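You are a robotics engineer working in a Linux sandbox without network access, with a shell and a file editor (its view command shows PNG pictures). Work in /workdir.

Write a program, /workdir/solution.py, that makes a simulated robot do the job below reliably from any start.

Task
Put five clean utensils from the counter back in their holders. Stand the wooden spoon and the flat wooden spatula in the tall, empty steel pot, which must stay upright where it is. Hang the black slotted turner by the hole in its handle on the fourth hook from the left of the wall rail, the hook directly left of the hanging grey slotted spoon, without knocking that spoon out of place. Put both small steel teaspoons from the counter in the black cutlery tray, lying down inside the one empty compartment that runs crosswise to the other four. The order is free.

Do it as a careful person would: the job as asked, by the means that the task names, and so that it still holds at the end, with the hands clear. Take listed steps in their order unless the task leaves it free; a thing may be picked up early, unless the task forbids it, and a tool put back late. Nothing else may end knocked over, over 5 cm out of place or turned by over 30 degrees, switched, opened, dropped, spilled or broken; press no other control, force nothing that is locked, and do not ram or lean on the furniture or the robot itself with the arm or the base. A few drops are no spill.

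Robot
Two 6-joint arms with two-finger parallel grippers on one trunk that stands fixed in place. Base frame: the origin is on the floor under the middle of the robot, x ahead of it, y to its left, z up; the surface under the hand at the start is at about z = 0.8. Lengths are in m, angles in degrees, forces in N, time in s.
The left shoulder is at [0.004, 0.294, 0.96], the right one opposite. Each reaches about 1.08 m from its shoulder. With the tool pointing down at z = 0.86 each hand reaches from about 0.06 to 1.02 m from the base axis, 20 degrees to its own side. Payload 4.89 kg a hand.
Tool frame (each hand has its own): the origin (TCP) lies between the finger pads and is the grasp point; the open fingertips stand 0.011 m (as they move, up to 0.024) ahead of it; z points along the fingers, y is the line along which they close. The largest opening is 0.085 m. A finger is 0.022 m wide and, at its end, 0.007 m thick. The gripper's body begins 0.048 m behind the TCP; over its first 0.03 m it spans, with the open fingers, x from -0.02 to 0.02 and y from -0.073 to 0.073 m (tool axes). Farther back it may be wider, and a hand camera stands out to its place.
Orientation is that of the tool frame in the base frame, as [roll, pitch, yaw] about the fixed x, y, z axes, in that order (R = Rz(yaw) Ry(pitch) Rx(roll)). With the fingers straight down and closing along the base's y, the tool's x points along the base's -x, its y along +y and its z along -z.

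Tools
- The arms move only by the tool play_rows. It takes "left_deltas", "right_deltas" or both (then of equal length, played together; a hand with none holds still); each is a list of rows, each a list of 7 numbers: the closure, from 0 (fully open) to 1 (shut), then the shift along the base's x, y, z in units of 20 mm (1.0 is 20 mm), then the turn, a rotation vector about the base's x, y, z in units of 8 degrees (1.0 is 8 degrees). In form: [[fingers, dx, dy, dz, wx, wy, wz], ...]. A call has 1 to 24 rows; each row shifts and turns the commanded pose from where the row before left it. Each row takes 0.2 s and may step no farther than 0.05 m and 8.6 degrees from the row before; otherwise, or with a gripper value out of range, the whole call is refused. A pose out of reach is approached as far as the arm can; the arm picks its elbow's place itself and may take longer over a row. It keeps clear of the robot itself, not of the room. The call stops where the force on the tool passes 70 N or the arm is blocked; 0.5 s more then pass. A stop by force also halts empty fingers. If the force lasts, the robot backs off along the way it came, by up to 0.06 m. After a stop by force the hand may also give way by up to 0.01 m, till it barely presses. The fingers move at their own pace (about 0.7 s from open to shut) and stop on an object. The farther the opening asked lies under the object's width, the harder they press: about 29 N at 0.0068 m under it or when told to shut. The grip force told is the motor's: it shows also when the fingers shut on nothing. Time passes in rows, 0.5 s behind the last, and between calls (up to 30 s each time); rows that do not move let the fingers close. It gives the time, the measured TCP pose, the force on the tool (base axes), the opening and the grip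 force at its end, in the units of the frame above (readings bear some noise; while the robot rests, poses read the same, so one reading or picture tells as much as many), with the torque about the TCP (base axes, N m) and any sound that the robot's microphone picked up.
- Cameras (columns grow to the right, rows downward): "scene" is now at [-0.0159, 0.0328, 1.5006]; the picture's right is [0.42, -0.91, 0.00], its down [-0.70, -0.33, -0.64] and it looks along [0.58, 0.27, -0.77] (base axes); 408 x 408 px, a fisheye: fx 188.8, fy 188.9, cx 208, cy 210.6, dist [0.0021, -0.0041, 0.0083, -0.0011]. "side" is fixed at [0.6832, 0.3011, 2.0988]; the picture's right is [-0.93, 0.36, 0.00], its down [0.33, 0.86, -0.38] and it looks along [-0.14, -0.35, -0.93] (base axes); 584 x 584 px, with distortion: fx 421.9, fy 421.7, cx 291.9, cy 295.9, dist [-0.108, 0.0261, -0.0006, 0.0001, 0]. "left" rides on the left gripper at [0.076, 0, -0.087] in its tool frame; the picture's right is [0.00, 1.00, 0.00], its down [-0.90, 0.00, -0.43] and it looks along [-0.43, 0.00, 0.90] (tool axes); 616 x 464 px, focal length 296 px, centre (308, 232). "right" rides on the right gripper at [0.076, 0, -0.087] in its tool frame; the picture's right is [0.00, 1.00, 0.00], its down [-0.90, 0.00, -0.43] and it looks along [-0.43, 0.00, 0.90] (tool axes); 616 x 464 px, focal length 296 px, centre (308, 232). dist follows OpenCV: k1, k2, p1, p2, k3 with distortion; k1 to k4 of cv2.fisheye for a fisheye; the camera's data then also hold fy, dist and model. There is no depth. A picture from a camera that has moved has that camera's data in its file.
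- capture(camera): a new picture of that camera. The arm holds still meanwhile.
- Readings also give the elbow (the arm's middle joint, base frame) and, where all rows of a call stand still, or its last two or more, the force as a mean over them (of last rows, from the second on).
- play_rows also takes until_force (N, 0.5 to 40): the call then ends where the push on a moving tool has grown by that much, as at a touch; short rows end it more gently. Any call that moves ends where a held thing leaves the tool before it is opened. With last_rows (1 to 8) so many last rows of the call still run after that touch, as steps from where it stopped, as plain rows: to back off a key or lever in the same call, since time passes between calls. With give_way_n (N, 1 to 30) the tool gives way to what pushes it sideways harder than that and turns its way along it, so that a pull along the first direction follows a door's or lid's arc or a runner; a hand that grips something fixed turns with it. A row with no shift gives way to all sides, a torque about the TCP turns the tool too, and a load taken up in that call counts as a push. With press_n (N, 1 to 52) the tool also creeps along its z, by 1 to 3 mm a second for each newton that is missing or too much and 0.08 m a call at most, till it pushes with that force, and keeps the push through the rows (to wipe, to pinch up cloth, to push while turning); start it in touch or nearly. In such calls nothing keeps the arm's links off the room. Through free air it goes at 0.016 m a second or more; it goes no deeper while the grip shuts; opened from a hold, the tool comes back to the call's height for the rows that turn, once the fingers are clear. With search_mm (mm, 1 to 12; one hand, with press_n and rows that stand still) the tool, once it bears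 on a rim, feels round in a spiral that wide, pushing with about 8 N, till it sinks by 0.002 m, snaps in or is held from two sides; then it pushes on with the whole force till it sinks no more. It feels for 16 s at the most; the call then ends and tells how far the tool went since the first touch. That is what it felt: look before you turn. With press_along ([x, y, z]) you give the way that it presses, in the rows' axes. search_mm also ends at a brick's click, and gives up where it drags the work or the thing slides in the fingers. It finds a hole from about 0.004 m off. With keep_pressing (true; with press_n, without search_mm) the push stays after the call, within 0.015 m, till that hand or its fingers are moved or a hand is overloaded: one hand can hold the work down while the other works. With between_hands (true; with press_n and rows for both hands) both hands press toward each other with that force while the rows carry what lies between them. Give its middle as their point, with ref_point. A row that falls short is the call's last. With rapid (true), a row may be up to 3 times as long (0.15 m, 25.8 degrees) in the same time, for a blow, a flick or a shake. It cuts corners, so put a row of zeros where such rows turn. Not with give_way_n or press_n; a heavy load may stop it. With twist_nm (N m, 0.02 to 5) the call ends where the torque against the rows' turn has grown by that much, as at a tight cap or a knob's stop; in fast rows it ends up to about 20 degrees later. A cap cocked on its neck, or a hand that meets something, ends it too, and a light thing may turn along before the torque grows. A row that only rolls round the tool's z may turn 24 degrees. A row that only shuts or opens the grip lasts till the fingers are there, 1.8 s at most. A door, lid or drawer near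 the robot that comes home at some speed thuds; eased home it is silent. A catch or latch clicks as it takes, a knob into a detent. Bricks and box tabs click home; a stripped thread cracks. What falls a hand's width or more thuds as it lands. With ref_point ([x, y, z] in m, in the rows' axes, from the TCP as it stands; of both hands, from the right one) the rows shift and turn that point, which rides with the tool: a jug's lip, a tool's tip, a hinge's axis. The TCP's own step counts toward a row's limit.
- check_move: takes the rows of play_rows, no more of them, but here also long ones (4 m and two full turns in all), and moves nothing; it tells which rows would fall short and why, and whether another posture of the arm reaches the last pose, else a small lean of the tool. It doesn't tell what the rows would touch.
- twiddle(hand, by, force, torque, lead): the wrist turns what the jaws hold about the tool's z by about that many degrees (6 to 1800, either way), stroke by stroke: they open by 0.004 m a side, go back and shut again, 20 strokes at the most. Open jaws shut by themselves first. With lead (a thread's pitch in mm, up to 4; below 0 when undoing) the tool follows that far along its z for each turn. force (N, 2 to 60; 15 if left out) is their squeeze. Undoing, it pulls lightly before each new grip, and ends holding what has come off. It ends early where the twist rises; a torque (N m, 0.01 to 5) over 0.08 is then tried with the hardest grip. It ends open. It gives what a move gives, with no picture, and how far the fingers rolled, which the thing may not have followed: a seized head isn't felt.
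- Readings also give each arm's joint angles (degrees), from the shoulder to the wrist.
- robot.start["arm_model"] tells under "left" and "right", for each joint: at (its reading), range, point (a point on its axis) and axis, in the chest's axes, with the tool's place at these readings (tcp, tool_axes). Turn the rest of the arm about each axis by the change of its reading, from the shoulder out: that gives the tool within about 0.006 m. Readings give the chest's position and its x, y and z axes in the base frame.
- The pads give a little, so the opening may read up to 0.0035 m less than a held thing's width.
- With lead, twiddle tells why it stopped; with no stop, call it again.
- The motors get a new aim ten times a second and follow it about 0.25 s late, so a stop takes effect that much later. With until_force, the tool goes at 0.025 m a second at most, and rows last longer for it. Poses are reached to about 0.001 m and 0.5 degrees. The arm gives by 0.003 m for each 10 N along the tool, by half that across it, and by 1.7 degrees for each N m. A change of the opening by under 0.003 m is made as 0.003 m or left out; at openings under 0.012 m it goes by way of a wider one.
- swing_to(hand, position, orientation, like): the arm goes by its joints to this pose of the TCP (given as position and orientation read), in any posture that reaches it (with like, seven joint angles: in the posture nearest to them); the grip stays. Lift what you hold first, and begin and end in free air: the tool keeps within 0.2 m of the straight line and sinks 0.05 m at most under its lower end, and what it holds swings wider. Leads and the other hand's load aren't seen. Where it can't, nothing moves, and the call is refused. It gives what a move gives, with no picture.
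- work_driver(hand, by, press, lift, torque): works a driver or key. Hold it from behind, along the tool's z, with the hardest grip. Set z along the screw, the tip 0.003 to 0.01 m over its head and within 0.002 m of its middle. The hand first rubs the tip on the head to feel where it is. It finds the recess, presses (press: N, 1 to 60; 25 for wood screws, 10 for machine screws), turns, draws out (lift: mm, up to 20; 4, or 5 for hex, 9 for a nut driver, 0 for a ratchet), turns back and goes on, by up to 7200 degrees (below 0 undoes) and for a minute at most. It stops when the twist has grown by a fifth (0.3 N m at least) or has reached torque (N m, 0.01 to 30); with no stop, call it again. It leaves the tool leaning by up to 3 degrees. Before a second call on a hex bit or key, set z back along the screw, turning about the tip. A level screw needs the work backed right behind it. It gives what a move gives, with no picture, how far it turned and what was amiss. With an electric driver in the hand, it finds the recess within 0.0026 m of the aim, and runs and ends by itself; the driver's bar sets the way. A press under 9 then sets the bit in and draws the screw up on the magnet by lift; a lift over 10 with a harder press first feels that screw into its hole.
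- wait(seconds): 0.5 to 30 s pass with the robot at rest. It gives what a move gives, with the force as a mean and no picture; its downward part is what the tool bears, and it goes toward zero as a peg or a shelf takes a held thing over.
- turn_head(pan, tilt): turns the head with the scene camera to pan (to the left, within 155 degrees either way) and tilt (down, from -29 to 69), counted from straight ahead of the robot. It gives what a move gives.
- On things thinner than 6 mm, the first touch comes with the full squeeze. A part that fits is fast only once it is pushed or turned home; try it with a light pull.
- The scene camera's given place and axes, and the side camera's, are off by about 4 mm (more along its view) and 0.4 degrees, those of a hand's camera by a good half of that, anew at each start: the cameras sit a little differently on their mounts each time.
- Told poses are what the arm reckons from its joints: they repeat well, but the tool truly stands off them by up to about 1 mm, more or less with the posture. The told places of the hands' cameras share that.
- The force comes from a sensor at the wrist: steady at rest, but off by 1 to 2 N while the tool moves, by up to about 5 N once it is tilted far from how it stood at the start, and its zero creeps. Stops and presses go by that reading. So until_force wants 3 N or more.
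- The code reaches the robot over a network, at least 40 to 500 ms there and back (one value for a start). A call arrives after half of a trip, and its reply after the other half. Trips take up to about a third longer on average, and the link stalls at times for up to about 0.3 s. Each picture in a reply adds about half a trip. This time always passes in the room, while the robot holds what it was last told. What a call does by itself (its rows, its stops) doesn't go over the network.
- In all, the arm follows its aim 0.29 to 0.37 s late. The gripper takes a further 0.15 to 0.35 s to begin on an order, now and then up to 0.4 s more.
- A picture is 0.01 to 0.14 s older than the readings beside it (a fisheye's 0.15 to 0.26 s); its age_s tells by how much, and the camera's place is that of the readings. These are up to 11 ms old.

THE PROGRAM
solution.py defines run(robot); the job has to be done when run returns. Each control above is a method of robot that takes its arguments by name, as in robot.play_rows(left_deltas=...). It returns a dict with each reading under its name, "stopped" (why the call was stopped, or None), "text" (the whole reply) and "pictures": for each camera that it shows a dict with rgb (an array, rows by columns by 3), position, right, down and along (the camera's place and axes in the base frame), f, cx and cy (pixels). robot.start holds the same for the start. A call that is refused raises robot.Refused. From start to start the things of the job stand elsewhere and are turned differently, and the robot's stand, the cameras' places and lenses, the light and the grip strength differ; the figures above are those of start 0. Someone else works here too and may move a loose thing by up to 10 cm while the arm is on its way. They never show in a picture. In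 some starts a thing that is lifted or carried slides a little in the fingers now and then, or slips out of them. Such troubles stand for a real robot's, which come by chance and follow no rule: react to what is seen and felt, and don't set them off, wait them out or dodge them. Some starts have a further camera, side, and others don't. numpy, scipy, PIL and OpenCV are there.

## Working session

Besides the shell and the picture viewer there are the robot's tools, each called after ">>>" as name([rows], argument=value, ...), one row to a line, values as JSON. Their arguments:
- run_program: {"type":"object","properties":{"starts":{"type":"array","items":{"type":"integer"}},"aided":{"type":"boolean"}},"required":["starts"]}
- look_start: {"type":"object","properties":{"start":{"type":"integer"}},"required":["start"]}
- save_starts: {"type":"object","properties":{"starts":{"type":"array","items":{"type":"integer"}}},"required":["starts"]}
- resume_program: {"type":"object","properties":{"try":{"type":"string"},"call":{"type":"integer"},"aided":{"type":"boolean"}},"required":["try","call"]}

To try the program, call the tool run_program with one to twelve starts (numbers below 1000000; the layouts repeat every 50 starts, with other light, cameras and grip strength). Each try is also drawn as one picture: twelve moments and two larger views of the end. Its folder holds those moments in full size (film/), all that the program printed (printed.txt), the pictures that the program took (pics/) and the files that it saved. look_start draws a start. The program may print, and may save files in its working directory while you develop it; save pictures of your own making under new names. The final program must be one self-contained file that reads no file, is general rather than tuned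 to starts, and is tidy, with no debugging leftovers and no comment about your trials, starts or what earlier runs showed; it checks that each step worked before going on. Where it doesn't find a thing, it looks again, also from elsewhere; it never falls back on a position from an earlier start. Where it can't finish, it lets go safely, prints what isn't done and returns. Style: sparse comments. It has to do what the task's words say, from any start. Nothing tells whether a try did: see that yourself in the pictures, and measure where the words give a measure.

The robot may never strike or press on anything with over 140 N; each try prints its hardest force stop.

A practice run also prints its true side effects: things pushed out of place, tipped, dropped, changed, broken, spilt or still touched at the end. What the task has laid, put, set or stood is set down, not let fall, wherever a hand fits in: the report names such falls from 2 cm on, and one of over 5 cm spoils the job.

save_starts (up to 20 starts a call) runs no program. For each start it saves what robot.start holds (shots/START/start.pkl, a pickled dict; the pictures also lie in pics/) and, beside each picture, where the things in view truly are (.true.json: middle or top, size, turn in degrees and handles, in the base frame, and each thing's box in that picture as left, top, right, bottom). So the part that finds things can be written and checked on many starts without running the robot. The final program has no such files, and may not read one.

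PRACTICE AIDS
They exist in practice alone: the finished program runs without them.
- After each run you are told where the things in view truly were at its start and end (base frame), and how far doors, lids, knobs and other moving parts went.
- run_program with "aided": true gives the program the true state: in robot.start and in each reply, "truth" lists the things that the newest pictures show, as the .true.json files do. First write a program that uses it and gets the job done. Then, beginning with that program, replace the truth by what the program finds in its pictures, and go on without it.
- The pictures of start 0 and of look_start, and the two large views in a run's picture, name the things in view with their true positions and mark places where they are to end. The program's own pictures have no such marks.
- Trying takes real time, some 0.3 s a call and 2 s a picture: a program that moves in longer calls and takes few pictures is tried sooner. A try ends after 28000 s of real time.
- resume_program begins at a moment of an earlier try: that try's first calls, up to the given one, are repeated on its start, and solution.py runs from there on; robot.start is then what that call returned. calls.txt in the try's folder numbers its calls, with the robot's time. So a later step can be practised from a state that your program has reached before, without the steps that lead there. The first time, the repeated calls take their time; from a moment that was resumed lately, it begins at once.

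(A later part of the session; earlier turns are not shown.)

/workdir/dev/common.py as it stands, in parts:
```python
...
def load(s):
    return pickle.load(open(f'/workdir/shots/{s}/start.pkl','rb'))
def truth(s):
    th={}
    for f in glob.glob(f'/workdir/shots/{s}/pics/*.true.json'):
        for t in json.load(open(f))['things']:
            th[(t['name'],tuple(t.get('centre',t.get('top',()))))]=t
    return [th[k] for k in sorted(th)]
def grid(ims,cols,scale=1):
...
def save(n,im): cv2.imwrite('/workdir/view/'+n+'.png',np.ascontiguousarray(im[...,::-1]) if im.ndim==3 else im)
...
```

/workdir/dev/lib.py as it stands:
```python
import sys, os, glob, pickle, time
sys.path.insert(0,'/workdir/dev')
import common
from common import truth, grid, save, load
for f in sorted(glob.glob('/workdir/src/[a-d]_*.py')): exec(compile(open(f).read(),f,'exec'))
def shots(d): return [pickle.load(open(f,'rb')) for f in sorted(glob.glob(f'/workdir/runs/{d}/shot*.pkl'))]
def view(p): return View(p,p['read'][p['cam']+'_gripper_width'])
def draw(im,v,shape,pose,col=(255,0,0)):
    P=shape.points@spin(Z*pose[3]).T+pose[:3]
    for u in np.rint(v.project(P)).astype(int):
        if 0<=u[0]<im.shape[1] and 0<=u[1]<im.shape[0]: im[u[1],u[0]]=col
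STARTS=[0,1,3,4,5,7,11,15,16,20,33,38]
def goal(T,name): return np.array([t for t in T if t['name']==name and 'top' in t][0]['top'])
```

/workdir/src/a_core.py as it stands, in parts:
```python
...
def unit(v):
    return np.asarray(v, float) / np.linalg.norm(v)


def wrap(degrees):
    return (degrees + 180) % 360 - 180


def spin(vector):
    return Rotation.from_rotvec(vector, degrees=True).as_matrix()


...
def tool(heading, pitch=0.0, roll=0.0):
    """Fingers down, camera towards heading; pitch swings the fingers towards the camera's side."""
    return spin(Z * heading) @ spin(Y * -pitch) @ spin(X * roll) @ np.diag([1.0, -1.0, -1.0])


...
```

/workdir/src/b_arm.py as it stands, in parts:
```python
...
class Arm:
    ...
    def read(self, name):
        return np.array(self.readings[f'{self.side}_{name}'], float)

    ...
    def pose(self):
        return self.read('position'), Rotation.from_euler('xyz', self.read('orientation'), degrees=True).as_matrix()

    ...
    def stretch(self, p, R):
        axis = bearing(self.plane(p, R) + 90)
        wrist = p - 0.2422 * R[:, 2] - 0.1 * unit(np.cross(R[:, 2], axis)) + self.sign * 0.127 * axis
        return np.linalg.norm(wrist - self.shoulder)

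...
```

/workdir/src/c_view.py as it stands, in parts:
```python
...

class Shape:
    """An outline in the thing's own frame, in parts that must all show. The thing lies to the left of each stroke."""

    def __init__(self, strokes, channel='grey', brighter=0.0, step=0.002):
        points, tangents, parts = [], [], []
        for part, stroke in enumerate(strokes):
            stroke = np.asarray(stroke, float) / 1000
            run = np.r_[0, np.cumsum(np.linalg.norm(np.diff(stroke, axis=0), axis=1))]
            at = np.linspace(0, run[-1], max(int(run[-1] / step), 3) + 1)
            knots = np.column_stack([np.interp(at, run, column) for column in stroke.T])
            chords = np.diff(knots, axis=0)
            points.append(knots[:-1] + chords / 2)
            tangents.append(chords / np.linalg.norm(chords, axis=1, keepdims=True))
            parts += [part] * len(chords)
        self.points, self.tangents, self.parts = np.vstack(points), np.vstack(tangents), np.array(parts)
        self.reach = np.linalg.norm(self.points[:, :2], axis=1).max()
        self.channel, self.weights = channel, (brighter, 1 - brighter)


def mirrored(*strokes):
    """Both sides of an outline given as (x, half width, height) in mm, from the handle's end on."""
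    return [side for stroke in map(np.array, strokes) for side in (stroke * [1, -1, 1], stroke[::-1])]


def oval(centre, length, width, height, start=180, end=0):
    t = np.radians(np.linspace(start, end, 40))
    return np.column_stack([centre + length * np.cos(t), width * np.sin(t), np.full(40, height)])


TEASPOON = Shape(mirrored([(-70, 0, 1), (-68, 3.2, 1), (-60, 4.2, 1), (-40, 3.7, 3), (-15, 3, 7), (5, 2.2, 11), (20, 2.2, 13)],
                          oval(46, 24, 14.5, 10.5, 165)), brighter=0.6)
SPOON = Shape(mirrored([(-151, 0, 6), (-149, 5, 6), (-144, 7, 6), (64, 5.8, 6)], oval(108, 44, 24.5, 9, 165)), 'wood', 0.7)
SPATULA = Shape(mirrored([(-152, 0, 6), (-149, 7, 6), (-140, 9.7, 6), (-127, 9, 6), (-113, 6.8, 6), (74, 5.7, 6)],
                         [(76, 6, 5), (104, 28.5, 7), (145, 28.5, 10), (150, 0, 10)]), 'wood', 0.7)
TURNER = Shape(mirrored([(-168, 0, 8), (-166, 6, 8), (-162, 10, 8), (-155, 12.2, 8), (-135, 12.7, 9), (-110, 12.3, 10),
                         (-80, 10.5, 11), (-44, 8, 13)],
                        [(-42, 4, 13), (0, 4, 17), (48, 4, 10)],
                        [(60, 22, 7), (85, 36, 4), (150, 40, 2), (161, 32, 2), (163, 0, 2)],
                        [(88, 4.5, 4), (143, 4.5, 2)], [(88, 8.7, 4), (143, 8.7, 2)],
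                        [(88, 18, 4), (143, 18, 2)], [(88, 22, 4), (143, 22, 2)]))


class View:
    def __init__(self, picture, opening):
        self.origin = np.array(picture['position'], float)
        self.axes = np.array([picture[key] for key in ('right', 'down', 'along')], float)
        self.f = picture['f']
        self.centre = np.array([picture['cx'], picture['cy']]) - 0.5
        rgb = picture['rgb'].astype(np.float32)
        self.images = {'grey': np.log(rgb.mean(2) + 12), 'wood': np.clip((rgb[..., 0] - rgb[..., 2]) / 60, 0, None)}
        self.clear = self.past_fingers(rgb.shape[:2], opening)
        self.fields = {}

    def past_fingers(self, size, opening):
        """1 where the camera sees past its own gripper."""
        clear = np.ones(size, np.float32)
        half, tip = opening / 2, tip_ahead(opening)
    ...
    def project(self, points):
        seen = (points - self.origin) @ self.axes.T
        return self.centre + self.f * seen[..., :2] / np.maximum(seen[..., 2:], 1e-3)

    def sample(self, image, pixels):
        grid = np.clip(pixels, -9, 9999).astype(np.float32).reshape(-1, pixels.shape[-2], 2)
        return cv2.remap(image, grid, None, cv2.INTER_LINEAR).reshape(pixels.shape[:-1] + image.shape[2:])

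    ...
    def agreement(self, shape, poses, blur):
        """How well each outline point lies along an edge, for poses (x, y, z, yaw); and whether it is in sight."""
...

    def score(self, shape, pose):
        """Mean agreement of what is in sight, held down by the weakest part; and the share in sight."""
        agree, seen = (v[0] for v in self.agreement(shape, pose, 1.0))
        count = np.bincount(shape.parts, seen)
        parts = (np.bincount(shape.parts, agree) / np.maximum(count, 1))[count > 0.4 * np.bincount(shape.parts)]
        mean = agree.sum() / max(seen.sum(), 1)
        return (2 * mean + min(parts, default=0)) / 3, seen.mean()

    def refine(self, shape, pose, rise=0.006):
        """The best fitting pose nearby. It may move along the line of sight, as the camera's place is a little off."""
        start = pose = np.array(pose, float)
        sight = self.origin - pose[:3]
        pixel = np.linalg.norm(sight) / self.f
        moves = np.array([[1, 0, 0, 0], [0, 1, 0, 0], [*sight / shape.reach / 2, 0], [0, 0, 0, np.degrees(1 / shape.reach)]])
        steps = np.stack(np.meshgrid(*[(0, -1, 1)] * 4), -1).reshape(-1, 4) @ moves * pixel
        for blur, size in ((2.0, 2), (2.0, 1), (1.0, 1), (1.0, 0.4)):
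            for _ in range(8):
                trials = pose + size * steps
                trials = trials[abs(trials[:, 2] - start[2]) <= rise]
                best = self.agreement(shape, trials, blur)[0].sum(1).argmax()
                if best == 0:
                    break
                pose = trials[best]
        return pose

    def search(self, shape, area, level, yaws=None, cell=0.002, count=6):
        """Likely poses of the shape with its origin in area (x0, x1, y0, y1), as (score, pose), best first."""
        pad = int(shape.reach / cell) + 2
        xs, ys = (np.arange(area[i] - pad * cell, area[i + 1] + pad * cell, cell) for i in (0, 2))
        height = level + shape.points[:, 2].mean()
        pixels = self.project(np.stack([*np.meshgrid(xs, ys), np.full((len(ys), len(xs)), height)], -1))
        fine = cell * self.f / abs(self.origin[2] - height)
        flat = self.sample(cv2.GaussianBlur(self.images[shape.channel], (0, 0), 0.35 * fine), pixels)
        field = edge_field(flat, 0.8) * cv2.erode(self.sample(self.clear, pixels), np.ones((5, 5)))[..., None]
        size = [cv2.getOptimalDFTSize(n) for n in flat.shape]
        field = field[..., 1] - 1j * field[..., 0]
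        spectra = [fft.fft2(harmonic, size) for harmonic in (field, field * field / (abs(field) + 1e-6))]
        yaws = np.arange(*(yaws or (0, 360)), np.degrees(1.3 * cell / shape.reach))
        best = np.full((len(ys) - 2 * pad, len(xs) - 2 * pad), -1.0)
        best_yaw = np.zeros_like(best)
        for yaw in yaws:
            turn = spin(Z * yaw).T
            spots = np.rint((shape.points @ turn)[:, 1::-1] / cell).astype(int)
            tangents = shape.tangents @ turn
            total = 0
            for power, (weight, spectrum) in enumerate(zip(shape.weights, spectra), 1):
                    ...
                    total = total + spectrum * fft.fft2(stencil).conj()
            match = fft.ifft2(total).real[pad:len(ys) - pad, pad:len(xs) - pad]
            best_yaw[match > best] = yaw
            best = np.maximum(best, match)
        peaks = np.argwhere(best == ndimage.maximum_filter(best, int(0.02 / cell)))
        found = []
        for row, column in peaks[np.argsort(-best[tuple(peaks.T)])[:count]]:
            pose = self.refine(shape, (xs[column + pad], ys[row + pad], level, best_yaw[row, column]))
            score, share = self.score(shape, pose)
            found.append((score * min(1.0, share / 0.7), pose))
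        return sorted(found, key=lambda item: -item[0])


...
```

```bash
cd /workdir/src; python - <<'E'
s=open('c_view.py').read()
i=s.index('class Shape'); j=s.index('class View')
s=s[:i]+'''class Shape:
    """An outline in the thing's own frame (mm), as parts that must all show, each a list of strokes.
    The thing lies to the left of each stroke; brighter tells how far it can be trusted to outshine its ground."""

    def __init__(self, parts, channel='grey', brighter=0.0, solid=False, round=False, step=0.002):
        points, tangents, labels = [], [], []
        for label, strokes in enumerate(parts):
            for stroke in strokes:
                stroke = np.asarray(stroke, float) / 1000
                run = np.r_[0, np.cumsum(np.linalg.norm(np.diff(stroke, axis=0), axis=1))]
                at = np.linspace(0, run[-1], max(int(run[-1] / step), 3) + 1)
                knots = np.column_stack([np.interp(at, run, column) for column in stroke.T])
                chords = np.diff(knots, axis=0)
                points.append(knots[:-1] + chords / 2)
                tangents.append(chords / np.linalg.norm(chords, axis=1, keepdims=True))
                labels += [label] * len(chords)
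        self.points, self.tangents, self.labels = np.vstack(points), np.vstack(tangents), np.array(labels)
        self.reach = np.linalg.norm(self.points[:, :2], axis=1).max()
        self.channel, self.weights, self.solid, self.round = channel, (brighter, 1 - brighter), solid, round


def mirrored(*strokes):
    """Both sides of outlines given as (x, half width, height), x rising."""
    return [side for stroke in map(np.array, strokes) for side in (stroke * [1, -1, 1], stroke[::-1])]


def oval(centre, length, width, height, start=180, end=0):
    t = np.radians(np.linspace(start, end, 40))
    return np.column_stack([centre + length * np.cos(t), width * np.sin(t), np.full(40, height)])


def ring(outer, inner, height):
    quarters = [[oval(0, outer, outer, height, a, a + 90), oval(0, inner, inner, height, a + 90, a)] for a in range(0, 360, 90)]
    return Shape(quarters, brighter=0.5, round=True, step=0.004)


def ridge(start, end, width, height):
    ends = np.array([(*start, height), (*end, height)])
    aside = np.cross(unit(ends[1] - ends[0]), Z) * width / 2
    return [ends + aside, ends[::-1] - aside]


TEASPOON = Shape([mirrored([(-70, 0, 1), (-68, 3.2, 1), (-60, 4.2, 1), (-40, 3.7, 3), (-15, 3, 7), (5, 2.2, 11), (20, 2.2, 13)]),
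                  mirrored(oval(46, 24, 14.5, 10.5, 165))], 'steel', 0.6, solid=True)
SPOON = Shape([mirrored([(-150, 0, 6), (-148, 5, 6), (-143, 7, 6), (64, 5.8, 6)]),
               mirrored(oval(107, 43.5, 24.5, 9, 165))], 'wood', 0.7)
SPATULA = Shape([mirrored([(-151, 0, 6), (-148, 7, 6), (-139, 9.7, 6), (-126, 9, 6), (-112, 6.8, 6), (73, 5.7, 6)]),
                 mirrored([(75, 6, 5), (103, 28.5, 7), (144, 28.5, 10), (149, 0, 10)])], 'wood', 0.7)
TURNER = Shape([mirrored([(-168, 0, 8), (-166, 6, 8), (-162, 10, 8), (-155, 12.2, 8), (-135, 12.7, 9), (-110, 12.3, 10),
                          (-80, 10.5, 11), (-44, 8, 13)]),
                mirrored([(-42, 4, 13), (0, 4, 17), (48, 4, 10)]),
                mirrored([(60, 22, 7), (85, 36, 4), (150, 40, 2), (161, 32, 2), (163, 0, 2)],
                         *([(90, y, 4), (141, y, 2)] for y in (4.5, 8.7, 18, 22)))])
TRAY = Shape([ridge((-125, -177), (125, -177), 6, 50) + ridge((-125, 177), (125, 177), 6, 50),
              ridge((-142, -160), (-142, 160), 6, 50) + ridge((142, -160), (142, 160), 6, 50),
              ridge((-130, 105), (130, 105), 3, 44),
              [edge for x in (-68, 0, 68) for edge in ridge((x, -165), (x, 100), 3, 44)]], brighter=0.3, step=0.006)
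POT, MEAT_BOWL, EGG_BOWL = ring(63, 57.5, 116), ring(112, 106, 64), ring(76, 71, 50)


'''+s[j:]
s=s.replace("""        self.images = {'grey': np.log(rgb.mean(2) + 12), 'wood': np.clip((rgb[..., 0] - rgb[..., 2]) / 60, 0, None)}
        self.clear = self.past_fingers(rgb.shape[:2], opening)
""","""        self.clear = self.past_fingers(rgb.shape[:2], opening)
        grey = np.log(rgb.mean(2) + 12)
        ground = rgb[(self.clear > 0) & (grey <= np.median(grey[self.clear > 0]))].mean(0) + 5
        wood = np.clip((rgb[..., 0] - rgb[..., 2] * ground[0] / ground[2]) / 60, 0, None)
        self.images = {'grey': grey, 'wood': wood, 'steel': grey - np.minimum(wood, 1.2)}
""")
i=s.index('    def score'); j=s.index('    def refine')
s=s[:i]+'''    def score(self, shape, pose):
        """Agreement of what is in sight, held down by the weakest part; and the least share of a part in sight."""
        agree, seen = (v[0] for v in self.agreement(shape, pose, 1.0))
        if shape.solid:
            outward = np.cross(shape.tangents, Z)
            layers = np.array([shape.points * [1, 0.4, 1]] + [shape.points + gap * outward for gap in (0.004, 0.007, 0.01)])
            shades = self.sample(self.images[shape.channel], self.project(layers @ spin(Z * pose[3]).T + pose[:3]))
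            agree = (agree + seen * np.tanh((shades[0] - shades[1:].max(0)) / 0.3)) / 2
        sizes, in_sight = np.bincount(shape.labels), np.bincount(shape.labels, seen)
        parts = np.bincount(shape.labels, agree) / np.maximum(in_sight, 0.5 * sizes)
        return (parts.min() + parts.mean()) / 2, (in_sight / sizes).min()

'''+s[j:]
s=s.replace("yaws = np.arange(*(yaws or (0, 360)), np.degrees(1.3 * cell / shape.reach))","yaws = [0.0] if shape.round else np.arange(*yaws, np.degrees(1.3 * cell / shape.reach))").replace("yaws=None","yaws=(0, 360)")
s=s.replace("""            score, share = self.score(shape, pose)
            found.append((score * min(1.0, share / 0.7), pose))""","""            found.append((self.score(shape, pose)[0], pose))""")
open('c_view.py','w').write(s)
E
cd ../dev; cat > v5.py <<'E'
from lib import *
ims=[]
for s in STARTS:
    S=shots(f'008_start{s}')[:4]; T=truth(s); V=[view(p) for p in S]
    tray=goal(T,'cutlery tray')-[0,0.138,0]; pot=goal(T,'oil pot'); off=tray-[0.39,-0.23,0]; t0=time.time()
    I=[p['rgb'].copy() for p in S]
    o=[]
    for n,sh,c in (('tray',TRAY,tray),('pot',POT,pot),('meat',MEAT_BOWL,off+[0.814,0.187,0]),('egg',EGG_BOWL,off+[0.82,-0.02,0])):
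        C=[]
        for k,v in enumerate(V):
            e=v.origin
            for sc,p in v.search(sh,(max(e[0]-0.25,0.2),min(e[0]+0.45,0.9),e[1]-0.3,e[1]+0.3),0.8,cell=0.004 if n=='tray' else 0.0025,count=3):
                ss=[]
                for w in V:
                    if w.score(sh,p)[1]>0.5: ss.append(w.score(sh,w.refine(sh,p,0.004) if w is not v else p)[0])
                C.append((np.mean(ss) if ss else 0,sc,len(ss),p,k))
        C.sort(key=lambda x:-x[0]); b=C[0]
        f=[x for x in C if np.linalg.norm(x[3][:2]-b[3][:2])>0.02 or (n=='tray' and abs(wrap(x[3][3]-b[3][3]))>10)]
        o.append(f"{n} {b[0]:.2f}/{b[2]} {np.round((b[3][:3]-[*c[:2],0.8])*1000).astype(int)} {wrap(b[3][3]):.0f} F{f[0][0]:.2f}")
        for im,v in zip(I,V): draw(im,v,sh,b[3])
    print(s,' | '.join(o),round(time.time()-t0))
    if s==0: save('a',grid(I[1:3],2))
E
python v5.py; python v1.py teaspoon
```

```text
0 tray 0.66/1 [3 2 3] 0 F0.44 | pot 0.83/2 [0 1 6] -2 F0.20 | meat 0.82/2 [4 0 5] -1 F0.13 | egg 0.46/2 [-302  222    0] 2 F0.28 4
1 tray 0.65/1 [ 4  0 -4] 0 F0.45 | pot 0.87/1 [ 1 -2 -3] 0 F0.18 | meat 0.86/1 [ 1 -3 -4] -0 F0.15 | egg 0.87/1 [-339  250   -6] -0 F0.15 4
3 tray 0.68/1 [ 4  1 -6] -0 F0.38 | pot 0.83/2 [-1 -3 -2] 0 F0.20 | meat 0.88/1 [ 1 -5 -4] -2 F0.11 | egg 0.44/2 [-293  225   -4] -5 F0.44 4
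4 tray 0.68/1 [-1  2 -3] -0 F0.41 | pot 0.86/1 [-1 -4  2] 3 F0.14 | meat 0.71/2 [ 0 -4  1] 2 F0.13 | egg 0.89/1 [-317  317   -3] 0 F0.15 4
5 tray 0.70/1 [0 2 1] -0 F0.42 | pot 0.84/2 [-6 -2  2] -0 F0.72 | meat 0.68/2 [-2 -3 -1] 2 F0.19 | egg 0.61/1 [-17 -24   5] -6 F0.46 4
7 tray 0.64/1 [ 2  0 -3] 0 F0.44 | pot 0.83/1 [ 0 -3  0] -2 F0.18 | meat 0.73/2 [-1 -4  1] -0 F0.16 | egg 0.84/1 [-322  313   -3] 3 F0.15 3
11 tray 0.67/1 [ 2  1 -1] 0 F0.43 | pot 0.82/2 [-4  4 -2] -1 F0.23 | meat 0.87/1 [-1  1 -5] 6 F0.14 | egg 0.43/2 [-252  242   -5] -3 F0.29 3
15 tray 0.65/1 [ 4  1 -6] -0 F0.44 | pot 0.74/1 [-4 -3  0] 3 F0.17 | meat 0.68/2 [-5 -3  2] 4 F0.17 | egg 0.77/1 [-354  298   -3] 1 F0.18 3
16 tray 0.67/1 [ 4 -3 -3] 0 F0.39 | pot 0.75/2 [-5  0  3] 14 F0.17 | meat 0.87/1 [ 0 -2 -1] -2 F0.15 | egg 0.72/2 [-211  217   -3] -3 F0.35 4
20 tray 0.68/1 [2 3 1] 0 F0.41 | pot 0.84/1 [-5 -4  5] 8 F0.15 | meat 0.75/2 [-1 -4  2] 6 F0.16 | egg 0.88/1 [-235  304    0] 0 F0.15 4
33 tray 0.69/1 [ 1 -1  1] 0 F0.43 | pot 0.77/2 [-4  2  2] 7 F0.31 | meat 0.67/2 [-1  0  0] 6 F0.25 | egg 0.74/2 [-212  230   -2] -1 F0.63 3
38 tray 0.69/1 [-2  0  0] 0 F0.41 | pot 0.75/2 [-1  0 -2] 6 F0.18 | meat 0.88/1 [ 0 -2 -2] 2 F0.12 | egg 0.44/1 [-23 -26   5] -4 F0.30 4
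0 teaspoon [[0, 0.88, 0, 0.87], [0, 0, 0.62, 0]] [[3, 1, 4, 2], [7, 2, -1, 0]] false (0.61, 1, [0.46, -0.03, 0.8, -1.44]) 5
1 teaspoon [[0.74, 0, 0.62, 0], [0, 0, 0, 0.83]] [[3, -1, -4, 1], [4, -1, 0, 0]] false (0.41, 1, [0.42, 0.01, 0.81, -2.8]) 4
3 teaspoon [[0.71, 0, 0.63, 0.83], [0, 0, 0, 0.69]] [[7, 0, -5, 1], [5, 0, -5, 0]] false (0.48, 2, [0.63, -0.06, 0.8, 4.73]) 4
4 teaspoon [[0.64, 0, 0.63, 0], [0, 0, 0, 0.78]] [[5, -3, -2, 0], [0, 0, -5, 1]] false (0.53, 2, [0.57, 0.02, 0.8, 359.9]) 5
5 teaspoon [[0.76, 0.73, 0.58, 0.75], [0, 0, 0, 0.71]] [[2, -5, -5, 0], [-1, 2, 5, 0]] false (0.5, 2, [0.59, -0.06, 0.81, 5.42]) 5
7 teaspoon [[0, 0.87, 0, 0.72], [0, 0, 0.56, 0]] [[5, 0, -6, 2], [3, -2, -5, 1]] false (0.45, 3, [0.5, 0.02, 0.8, 355.72]) 4
11 teaspoon [[0, 0, 0, 0.85], [0, 0, 0.72, 0]] [[2, -1, -3, 0], [1, 3, -5, 1]] false (0.55, 2, [0.7, 0.17, 0.8, 280.63]) 4
15 teaspoon [[0.76, 0, 0.73, 0], [0, 0, 0.79, 0.82]] [[-1, -2, -5, 0], [4, -1, -5, 1]] false (0.49, 2, [0.56, 0.03, 0.8, 2.87]) 4
16 teaspoon [[0.83, 0, 0.73, 0], [0, 0, 0, 0.75]] [[4, 0, -5, 0], [5, -3, -3, 1]] false (0.65, 2, [0.75, 0.16, 0.79, 244.23]) 4
20 teaspoon [[0.82, 0, 0.65, 0], [0, 0, 0.76, 0.82]] [[1, -3, 1, 0], [6, 3, -5, 0]] false (0.45, 1, [0.45, -0.04, 0.81, -2.77]) 5
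33 teaspoon [[0.8, 0, 0.78, 0], [0, 0.83, 0, 0.77]] [[3, 2, -6, 0], [6, -3, -6, 3]] false (0.56, 2, [0.69, 0.1, 0.8, 251.04]) 5
38 teaspoon [[0.58, 0, 0, 0.68], [0, 0, 0, 0.78]] [[0, 2, -3, 0], [0, -3, -5, 0]] false (0.48, 1, [0.33, -0.09, 0.8, 182.13]) 5
```

View /workdir/view/a.png

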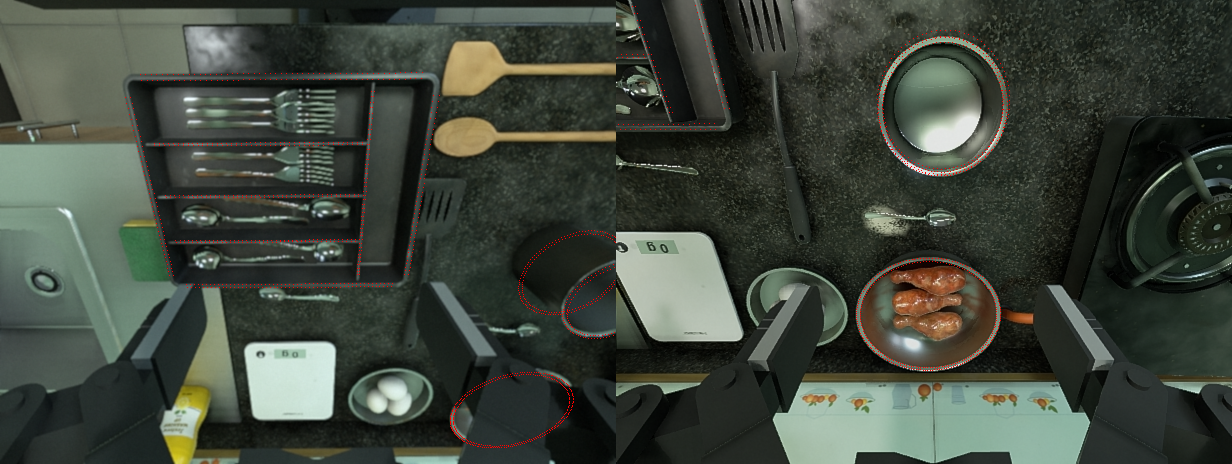

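```bash
cd /workdir/dev; ls ../runs/005_start0/*.pkl ../runs/006_start0/*.pkl | xargs -n1 basename | tr '\n' ' '; cat > v6.py <<'E'
from lib import *
S=shots('005_start0')+shots('006_start0')
for i,p in enumerate(S):
    r=p['read']; print(i,p['cam'],p['tag'],r['right_position'],r['right_orientation'])
E
python v6.py
```

```text
shot000_pre.pkl shot001_gripped.pkl shot002_lifted.pkl shot003_side.pkl shot004_hover.pkl shot005_hover.pkl shot000_h.pkl shot001_h.pkl shot002_p.pkl shot003_p.pkl shot004_p.pkl shot005_p.pkl shot006_p.pkl shot007_p.pkl shot008_p.pkl shot009_p.pkl shot010_p.pkl shot011_p.pkl shot012_p.pkl shot013_p.pkl shot014_p.pkl 0 right pre [0.595, -0.011, 0.8338] [180.0, 14.9, 179.9]
1 right gripped [0.5949, -0.0113, 0.8266] [180.0, 14.9, 179.9]
2 right lifted [0.5949, -0.011, 0.9263] [180.0, 15.0, 179.9]
3 left side [0.6005, -0.0593, 1.1502] [180.0, 15.0, 179.9]
4 right hover [0.749, -0.0554, 1.4082] [-179.7, 44.8, -179.8]
5 left hover [0.7491, -0.0557, 1.4081] [-179.7, 44.8, -179.8]
6 left h [0.7719, -0.0565, 1.4063] [179.8, 42.9, 179.8]
7 right h [0.7719, -0.0565, 1.4063] [179.8, 42.9, 179.8]
8 left p [0.7717, -0.0567, 1.399] [179.8, 42.9, 179.8]
9 left p [0.7729, -0.0562, 1.3926] [179.8, 42.9, 179.8]
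10 left p [0.7749, -0.0564, 1.3866] [179.9, 42.9, 179.8]
11 left p [0.7789, -0.0565, 1.3743] [179.8, 46.6, 179.9]
12 left p [0.7888, -0.0567, 1.3538] [-180.0, 57.8, 180.0]
13 left p [0.7991, -0.0569, 1.3411] [179.1, 65.7, 179.4]
14 left p [0.8118, -0.0571, 1.3283] [179.2, 74.7, 179.6]
15 left p [0.8318, -0.0567, 1.3138] [178.5, 86.7, 178.8]
16 left p [0.8528, -0.0562, 1.305] [0.5, 82.1, 0.9]
17 left p [0.8684, -0.057, 1.3009] [-0.3, 74.1, 0.0]
18 left p [0.8684, -0.057, 1.3009] [-0.2, 74.1, 0.1]
19 left p [0.7723, -0.0567, 1.2747] [-0.2, 74.1, 0.1]
20 right p [0.7723, -0.0567, 1.2747] [-0.2, 74.1, 0.1]
```

```bash
cd /workdir/dev; cat > v6.py <<'E'
from lib import *
S=shots('005_start0')+shots('006_start0')
tip=np.array([0.873,-0.057,1.4225])
def crop(p,n=80,k=3.75):
    u=view(p).project(tip).astype(int)
    im=cv2.getRectSubPix(p['rgb'],(n,n),(float(u[0]),float(u[1])))
    return cv2.resize(im[::-1,::-1],None,fx=k,fy=k,interpolation=cv2.INTER_CUBIC)
a=np.hstack([S[5]['rgb'][::-1,::-1],S[4]['rgb'][::-1,::-1]])[:,16:1216]
b=grid([crop(S[i],100,3) for i in (5,4,6,7,10,12,15,19)],4)
save('a',np.vstack([a,b]))
E
python v6.py
```

```text
(no output)
```

View /workdir/view/a.png

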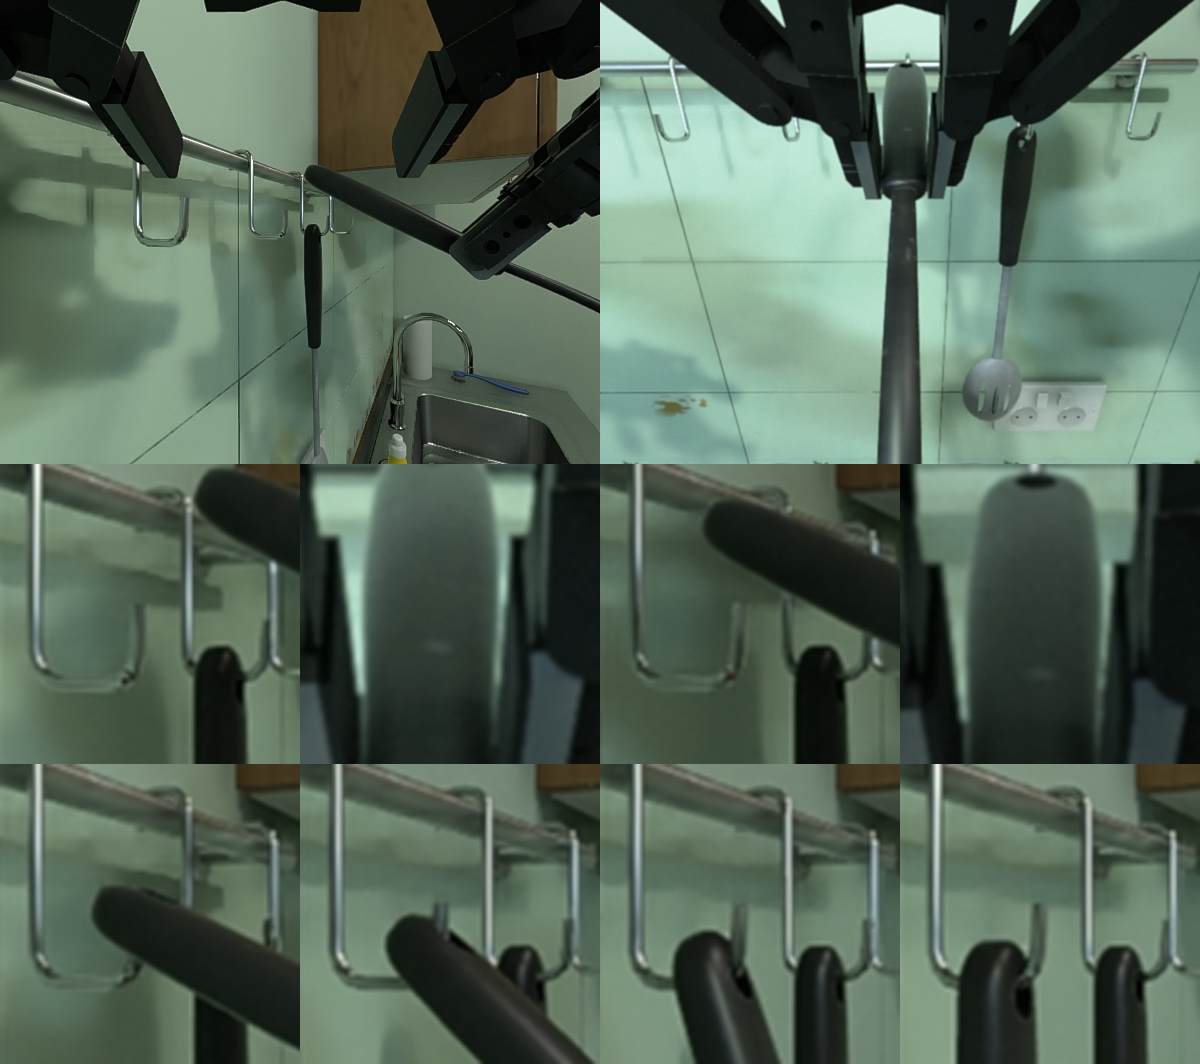

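```bash
cd /workdir/dev; cat > v7.py <<'E'
from lib import *
class R_: pass
rd=load(0); a=Arm(None,rd,'right')
def pose(tip,dx,dz,beta,gam,g):
    R=tool(180,-(90-beta+gam+2.5)); u=np.array([np.sin(np.radians(beta)),0,np.cos(np.radians(beta))])
    R0=tool(180,-gam); H=np.array([g,0,0.0085])+R0@[0,0,0]  # hole rel. grasp point on counter
    low=R0@[0.011*1,0,0.024]; tcp=np.array([0,0,0.0105])-R0@[0.0,0,0.0165]
    h=R0.T@(H-tcp)
    return np.array(tip)+[dx/1000,0,dz/1000]-R@h,R,h,tcp
for tip in [(0.923,-0.007,1.4225),(0.923,-0.057,1.4225),(0.873,-0.007,1.4225)]:
  for gam in (20,25,30):
    for g in (0.098,):
        print(tip,gam,g,[round(a.stretch(*pose(tip,*q,gam,g)[:2]),3) for q in [(-3,12,72),(-3,12,68),(-3,12,65),(5,-15,42),(12,-18,10),(14,-19,2)]],pose(tip,0,0,60,gam,g)[2].round(4))
D=[]
for s in range(40):
    T=truth(s)
    try:
        pot=goal(T,'oil pot'); t=[x for x in T if x['name']=='turner'][0]
        D.append((round(pot[1]-t['centre'][1],3),round(pot[0]-t['centre'][0],3),t['yaw'],s))
    except Exception as e: pass
print(sorted(D)[:6], {d[2] for d in D})
E
python v7.py
```

```text
(0.923, -0.007, 1.4225) 20 0.098 [np.float64(0.86), np.float64(0.841), np.float64(0.827), np.float64(0.744), np.float64(0.772), np.float64(0.8)] [-0.0914  0.      0.0519]
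(0.923, -0.007, 1.4225) 25 0.098 [np.float64(0.84), np.float64(0.821), np.float64(0.808), np.float64(0.736), np.float64(0.781), np.float64(0.812)] [-0.088   0.      0.0597]
(0.923, -0.007, 1.4225) 30 0.098 [np.float64(0.82), np.float64(0.802), np.float64(0.79), np.float64(0.73), np.float64(0.792), np.float64(0.826)] [-0.0839  0.      0.0672]
(0.923, -0.057, 1.4225) 20 0.098 [np.float64(0.84), np.float64(0.82), np.float64(0.806), np.float64(0.72), np.float64(0.745), np.float64(0.773)] [-0.0914  0.      0.0519]
(0.923, -0.057, 1.4225) 25 0.098 [np.float64(0.819), np.float64(0.8), np.float64(0.786), np.float64(0.71), np.float64(0.754), np.float64(0.785)] [-0.088   0.      0.0597]
(0.923, -0.057, 1.4225) 30 0.098 [np.float64(0.798), np.float64(0.78), np.float64(0.768), np.float64(0.704), np.float64(0.765), np.float64(0.8)] [-0.0839  0.      0.0672]
(0.873, -0.007, 1.4225) 20 0.098 [np.float64(0.83), np.float64(0.811), np.float64(0.797), np.float64(0.709), np.float64(0.732), np.float64(0.759)] [-0.0914  0.      0.0519]
(0.873, -0.007, 1.4225) 25 0.098 [np.float64(0.809), np.float64(0.791), np.float64(0.777), np.float64(0.7), np.float64(0.741), np.float64(0.771)] [-0.088   0.      0.0597]
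(0.873, -0.007, 1.4225) 30 0.098 [np.float64(0.789), np.float64(0.771), np.float64(0.759), np.float64(0.693), np.float64(0.752), np.float64(0.785)] [-0.0839  0.      0.0672]
[(np.float64(0.181), np.float64(-0.041), -180.0, 38), (np.float64(0.199), np.float64(-0.018), 180.0, 14), (np.float64(0.199), np.float64(0.059), 180.0, 31), (np.float64(0.205), np.float64(0.04), -180.0, 16), (np.float64(0.207), np.float64(-0.089), 180.0, 13), (np.float64(0.207), np.float64(-0.029), -180.0, 0)] {177.0, 180.0, -180.0}
```

```bash
cd /workdir/dev; cat > v8.py <<'E'
from lib import *
ims=[]
for s,k in ((0,4),(1,5),(15,5)):
    p=shots(f'008_start{s}')[k]; v=view(p); a=Arm(None,p['read'],p['cam']); P,R=a.pose
    print(np.round(R.T@(v.origin-P),4),np.round(v.axes@R,4).tolist(),a.width)
    im=cv2.resize((255*(p['rgb'][270:430,110:510]/255.)**0.6).astype(np.uint8),None,fx=3,fy=3,interpolation=cv2.INTER_CUBIC)
    for sy in (1,-1):
        for q in [(.011,.0425,.011),(-.011,.0425,.011),(-.011,.0425,-.0265),(.011,.0495,.011),(.011,.0425,-.0265),(.011,.0555,0.003),(.011,.0555,-.02)]:
            u=(v.project(P+R@(np.array(q)*[1,sy,1]))-[110,270]+0.5)*3
            cv2.circle(im,(int(u[0]),int(u[1])),2,(255,0,0),-1)
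    ims.append(im[:400])
save('a',grid(ims[:2],1))
E
python v8.py
```

```text
[ 0.076  -0.0006 -0.0865] [[-0.0015, 1.0, -0.0023], [-0.9023, -0.0023, -0.4312], [-0.4313, 0.0014, 0.9023]] 0.0851
[ 0.0758 -0.0004 -0.0877] [[0.0015, 1.0, -0.0001], [-0.9023, 0.0013, -0.431], [-0.431, 0.0008, 0.9024]] 0.0853
[ 0.0759  0.0005 -0.0871] [[0.0009, 1.0, -0.0008], [-0.9027, 0.0004, -0.4302], [-0.4302, 0.0011, 0.9027]] 0.0853
```

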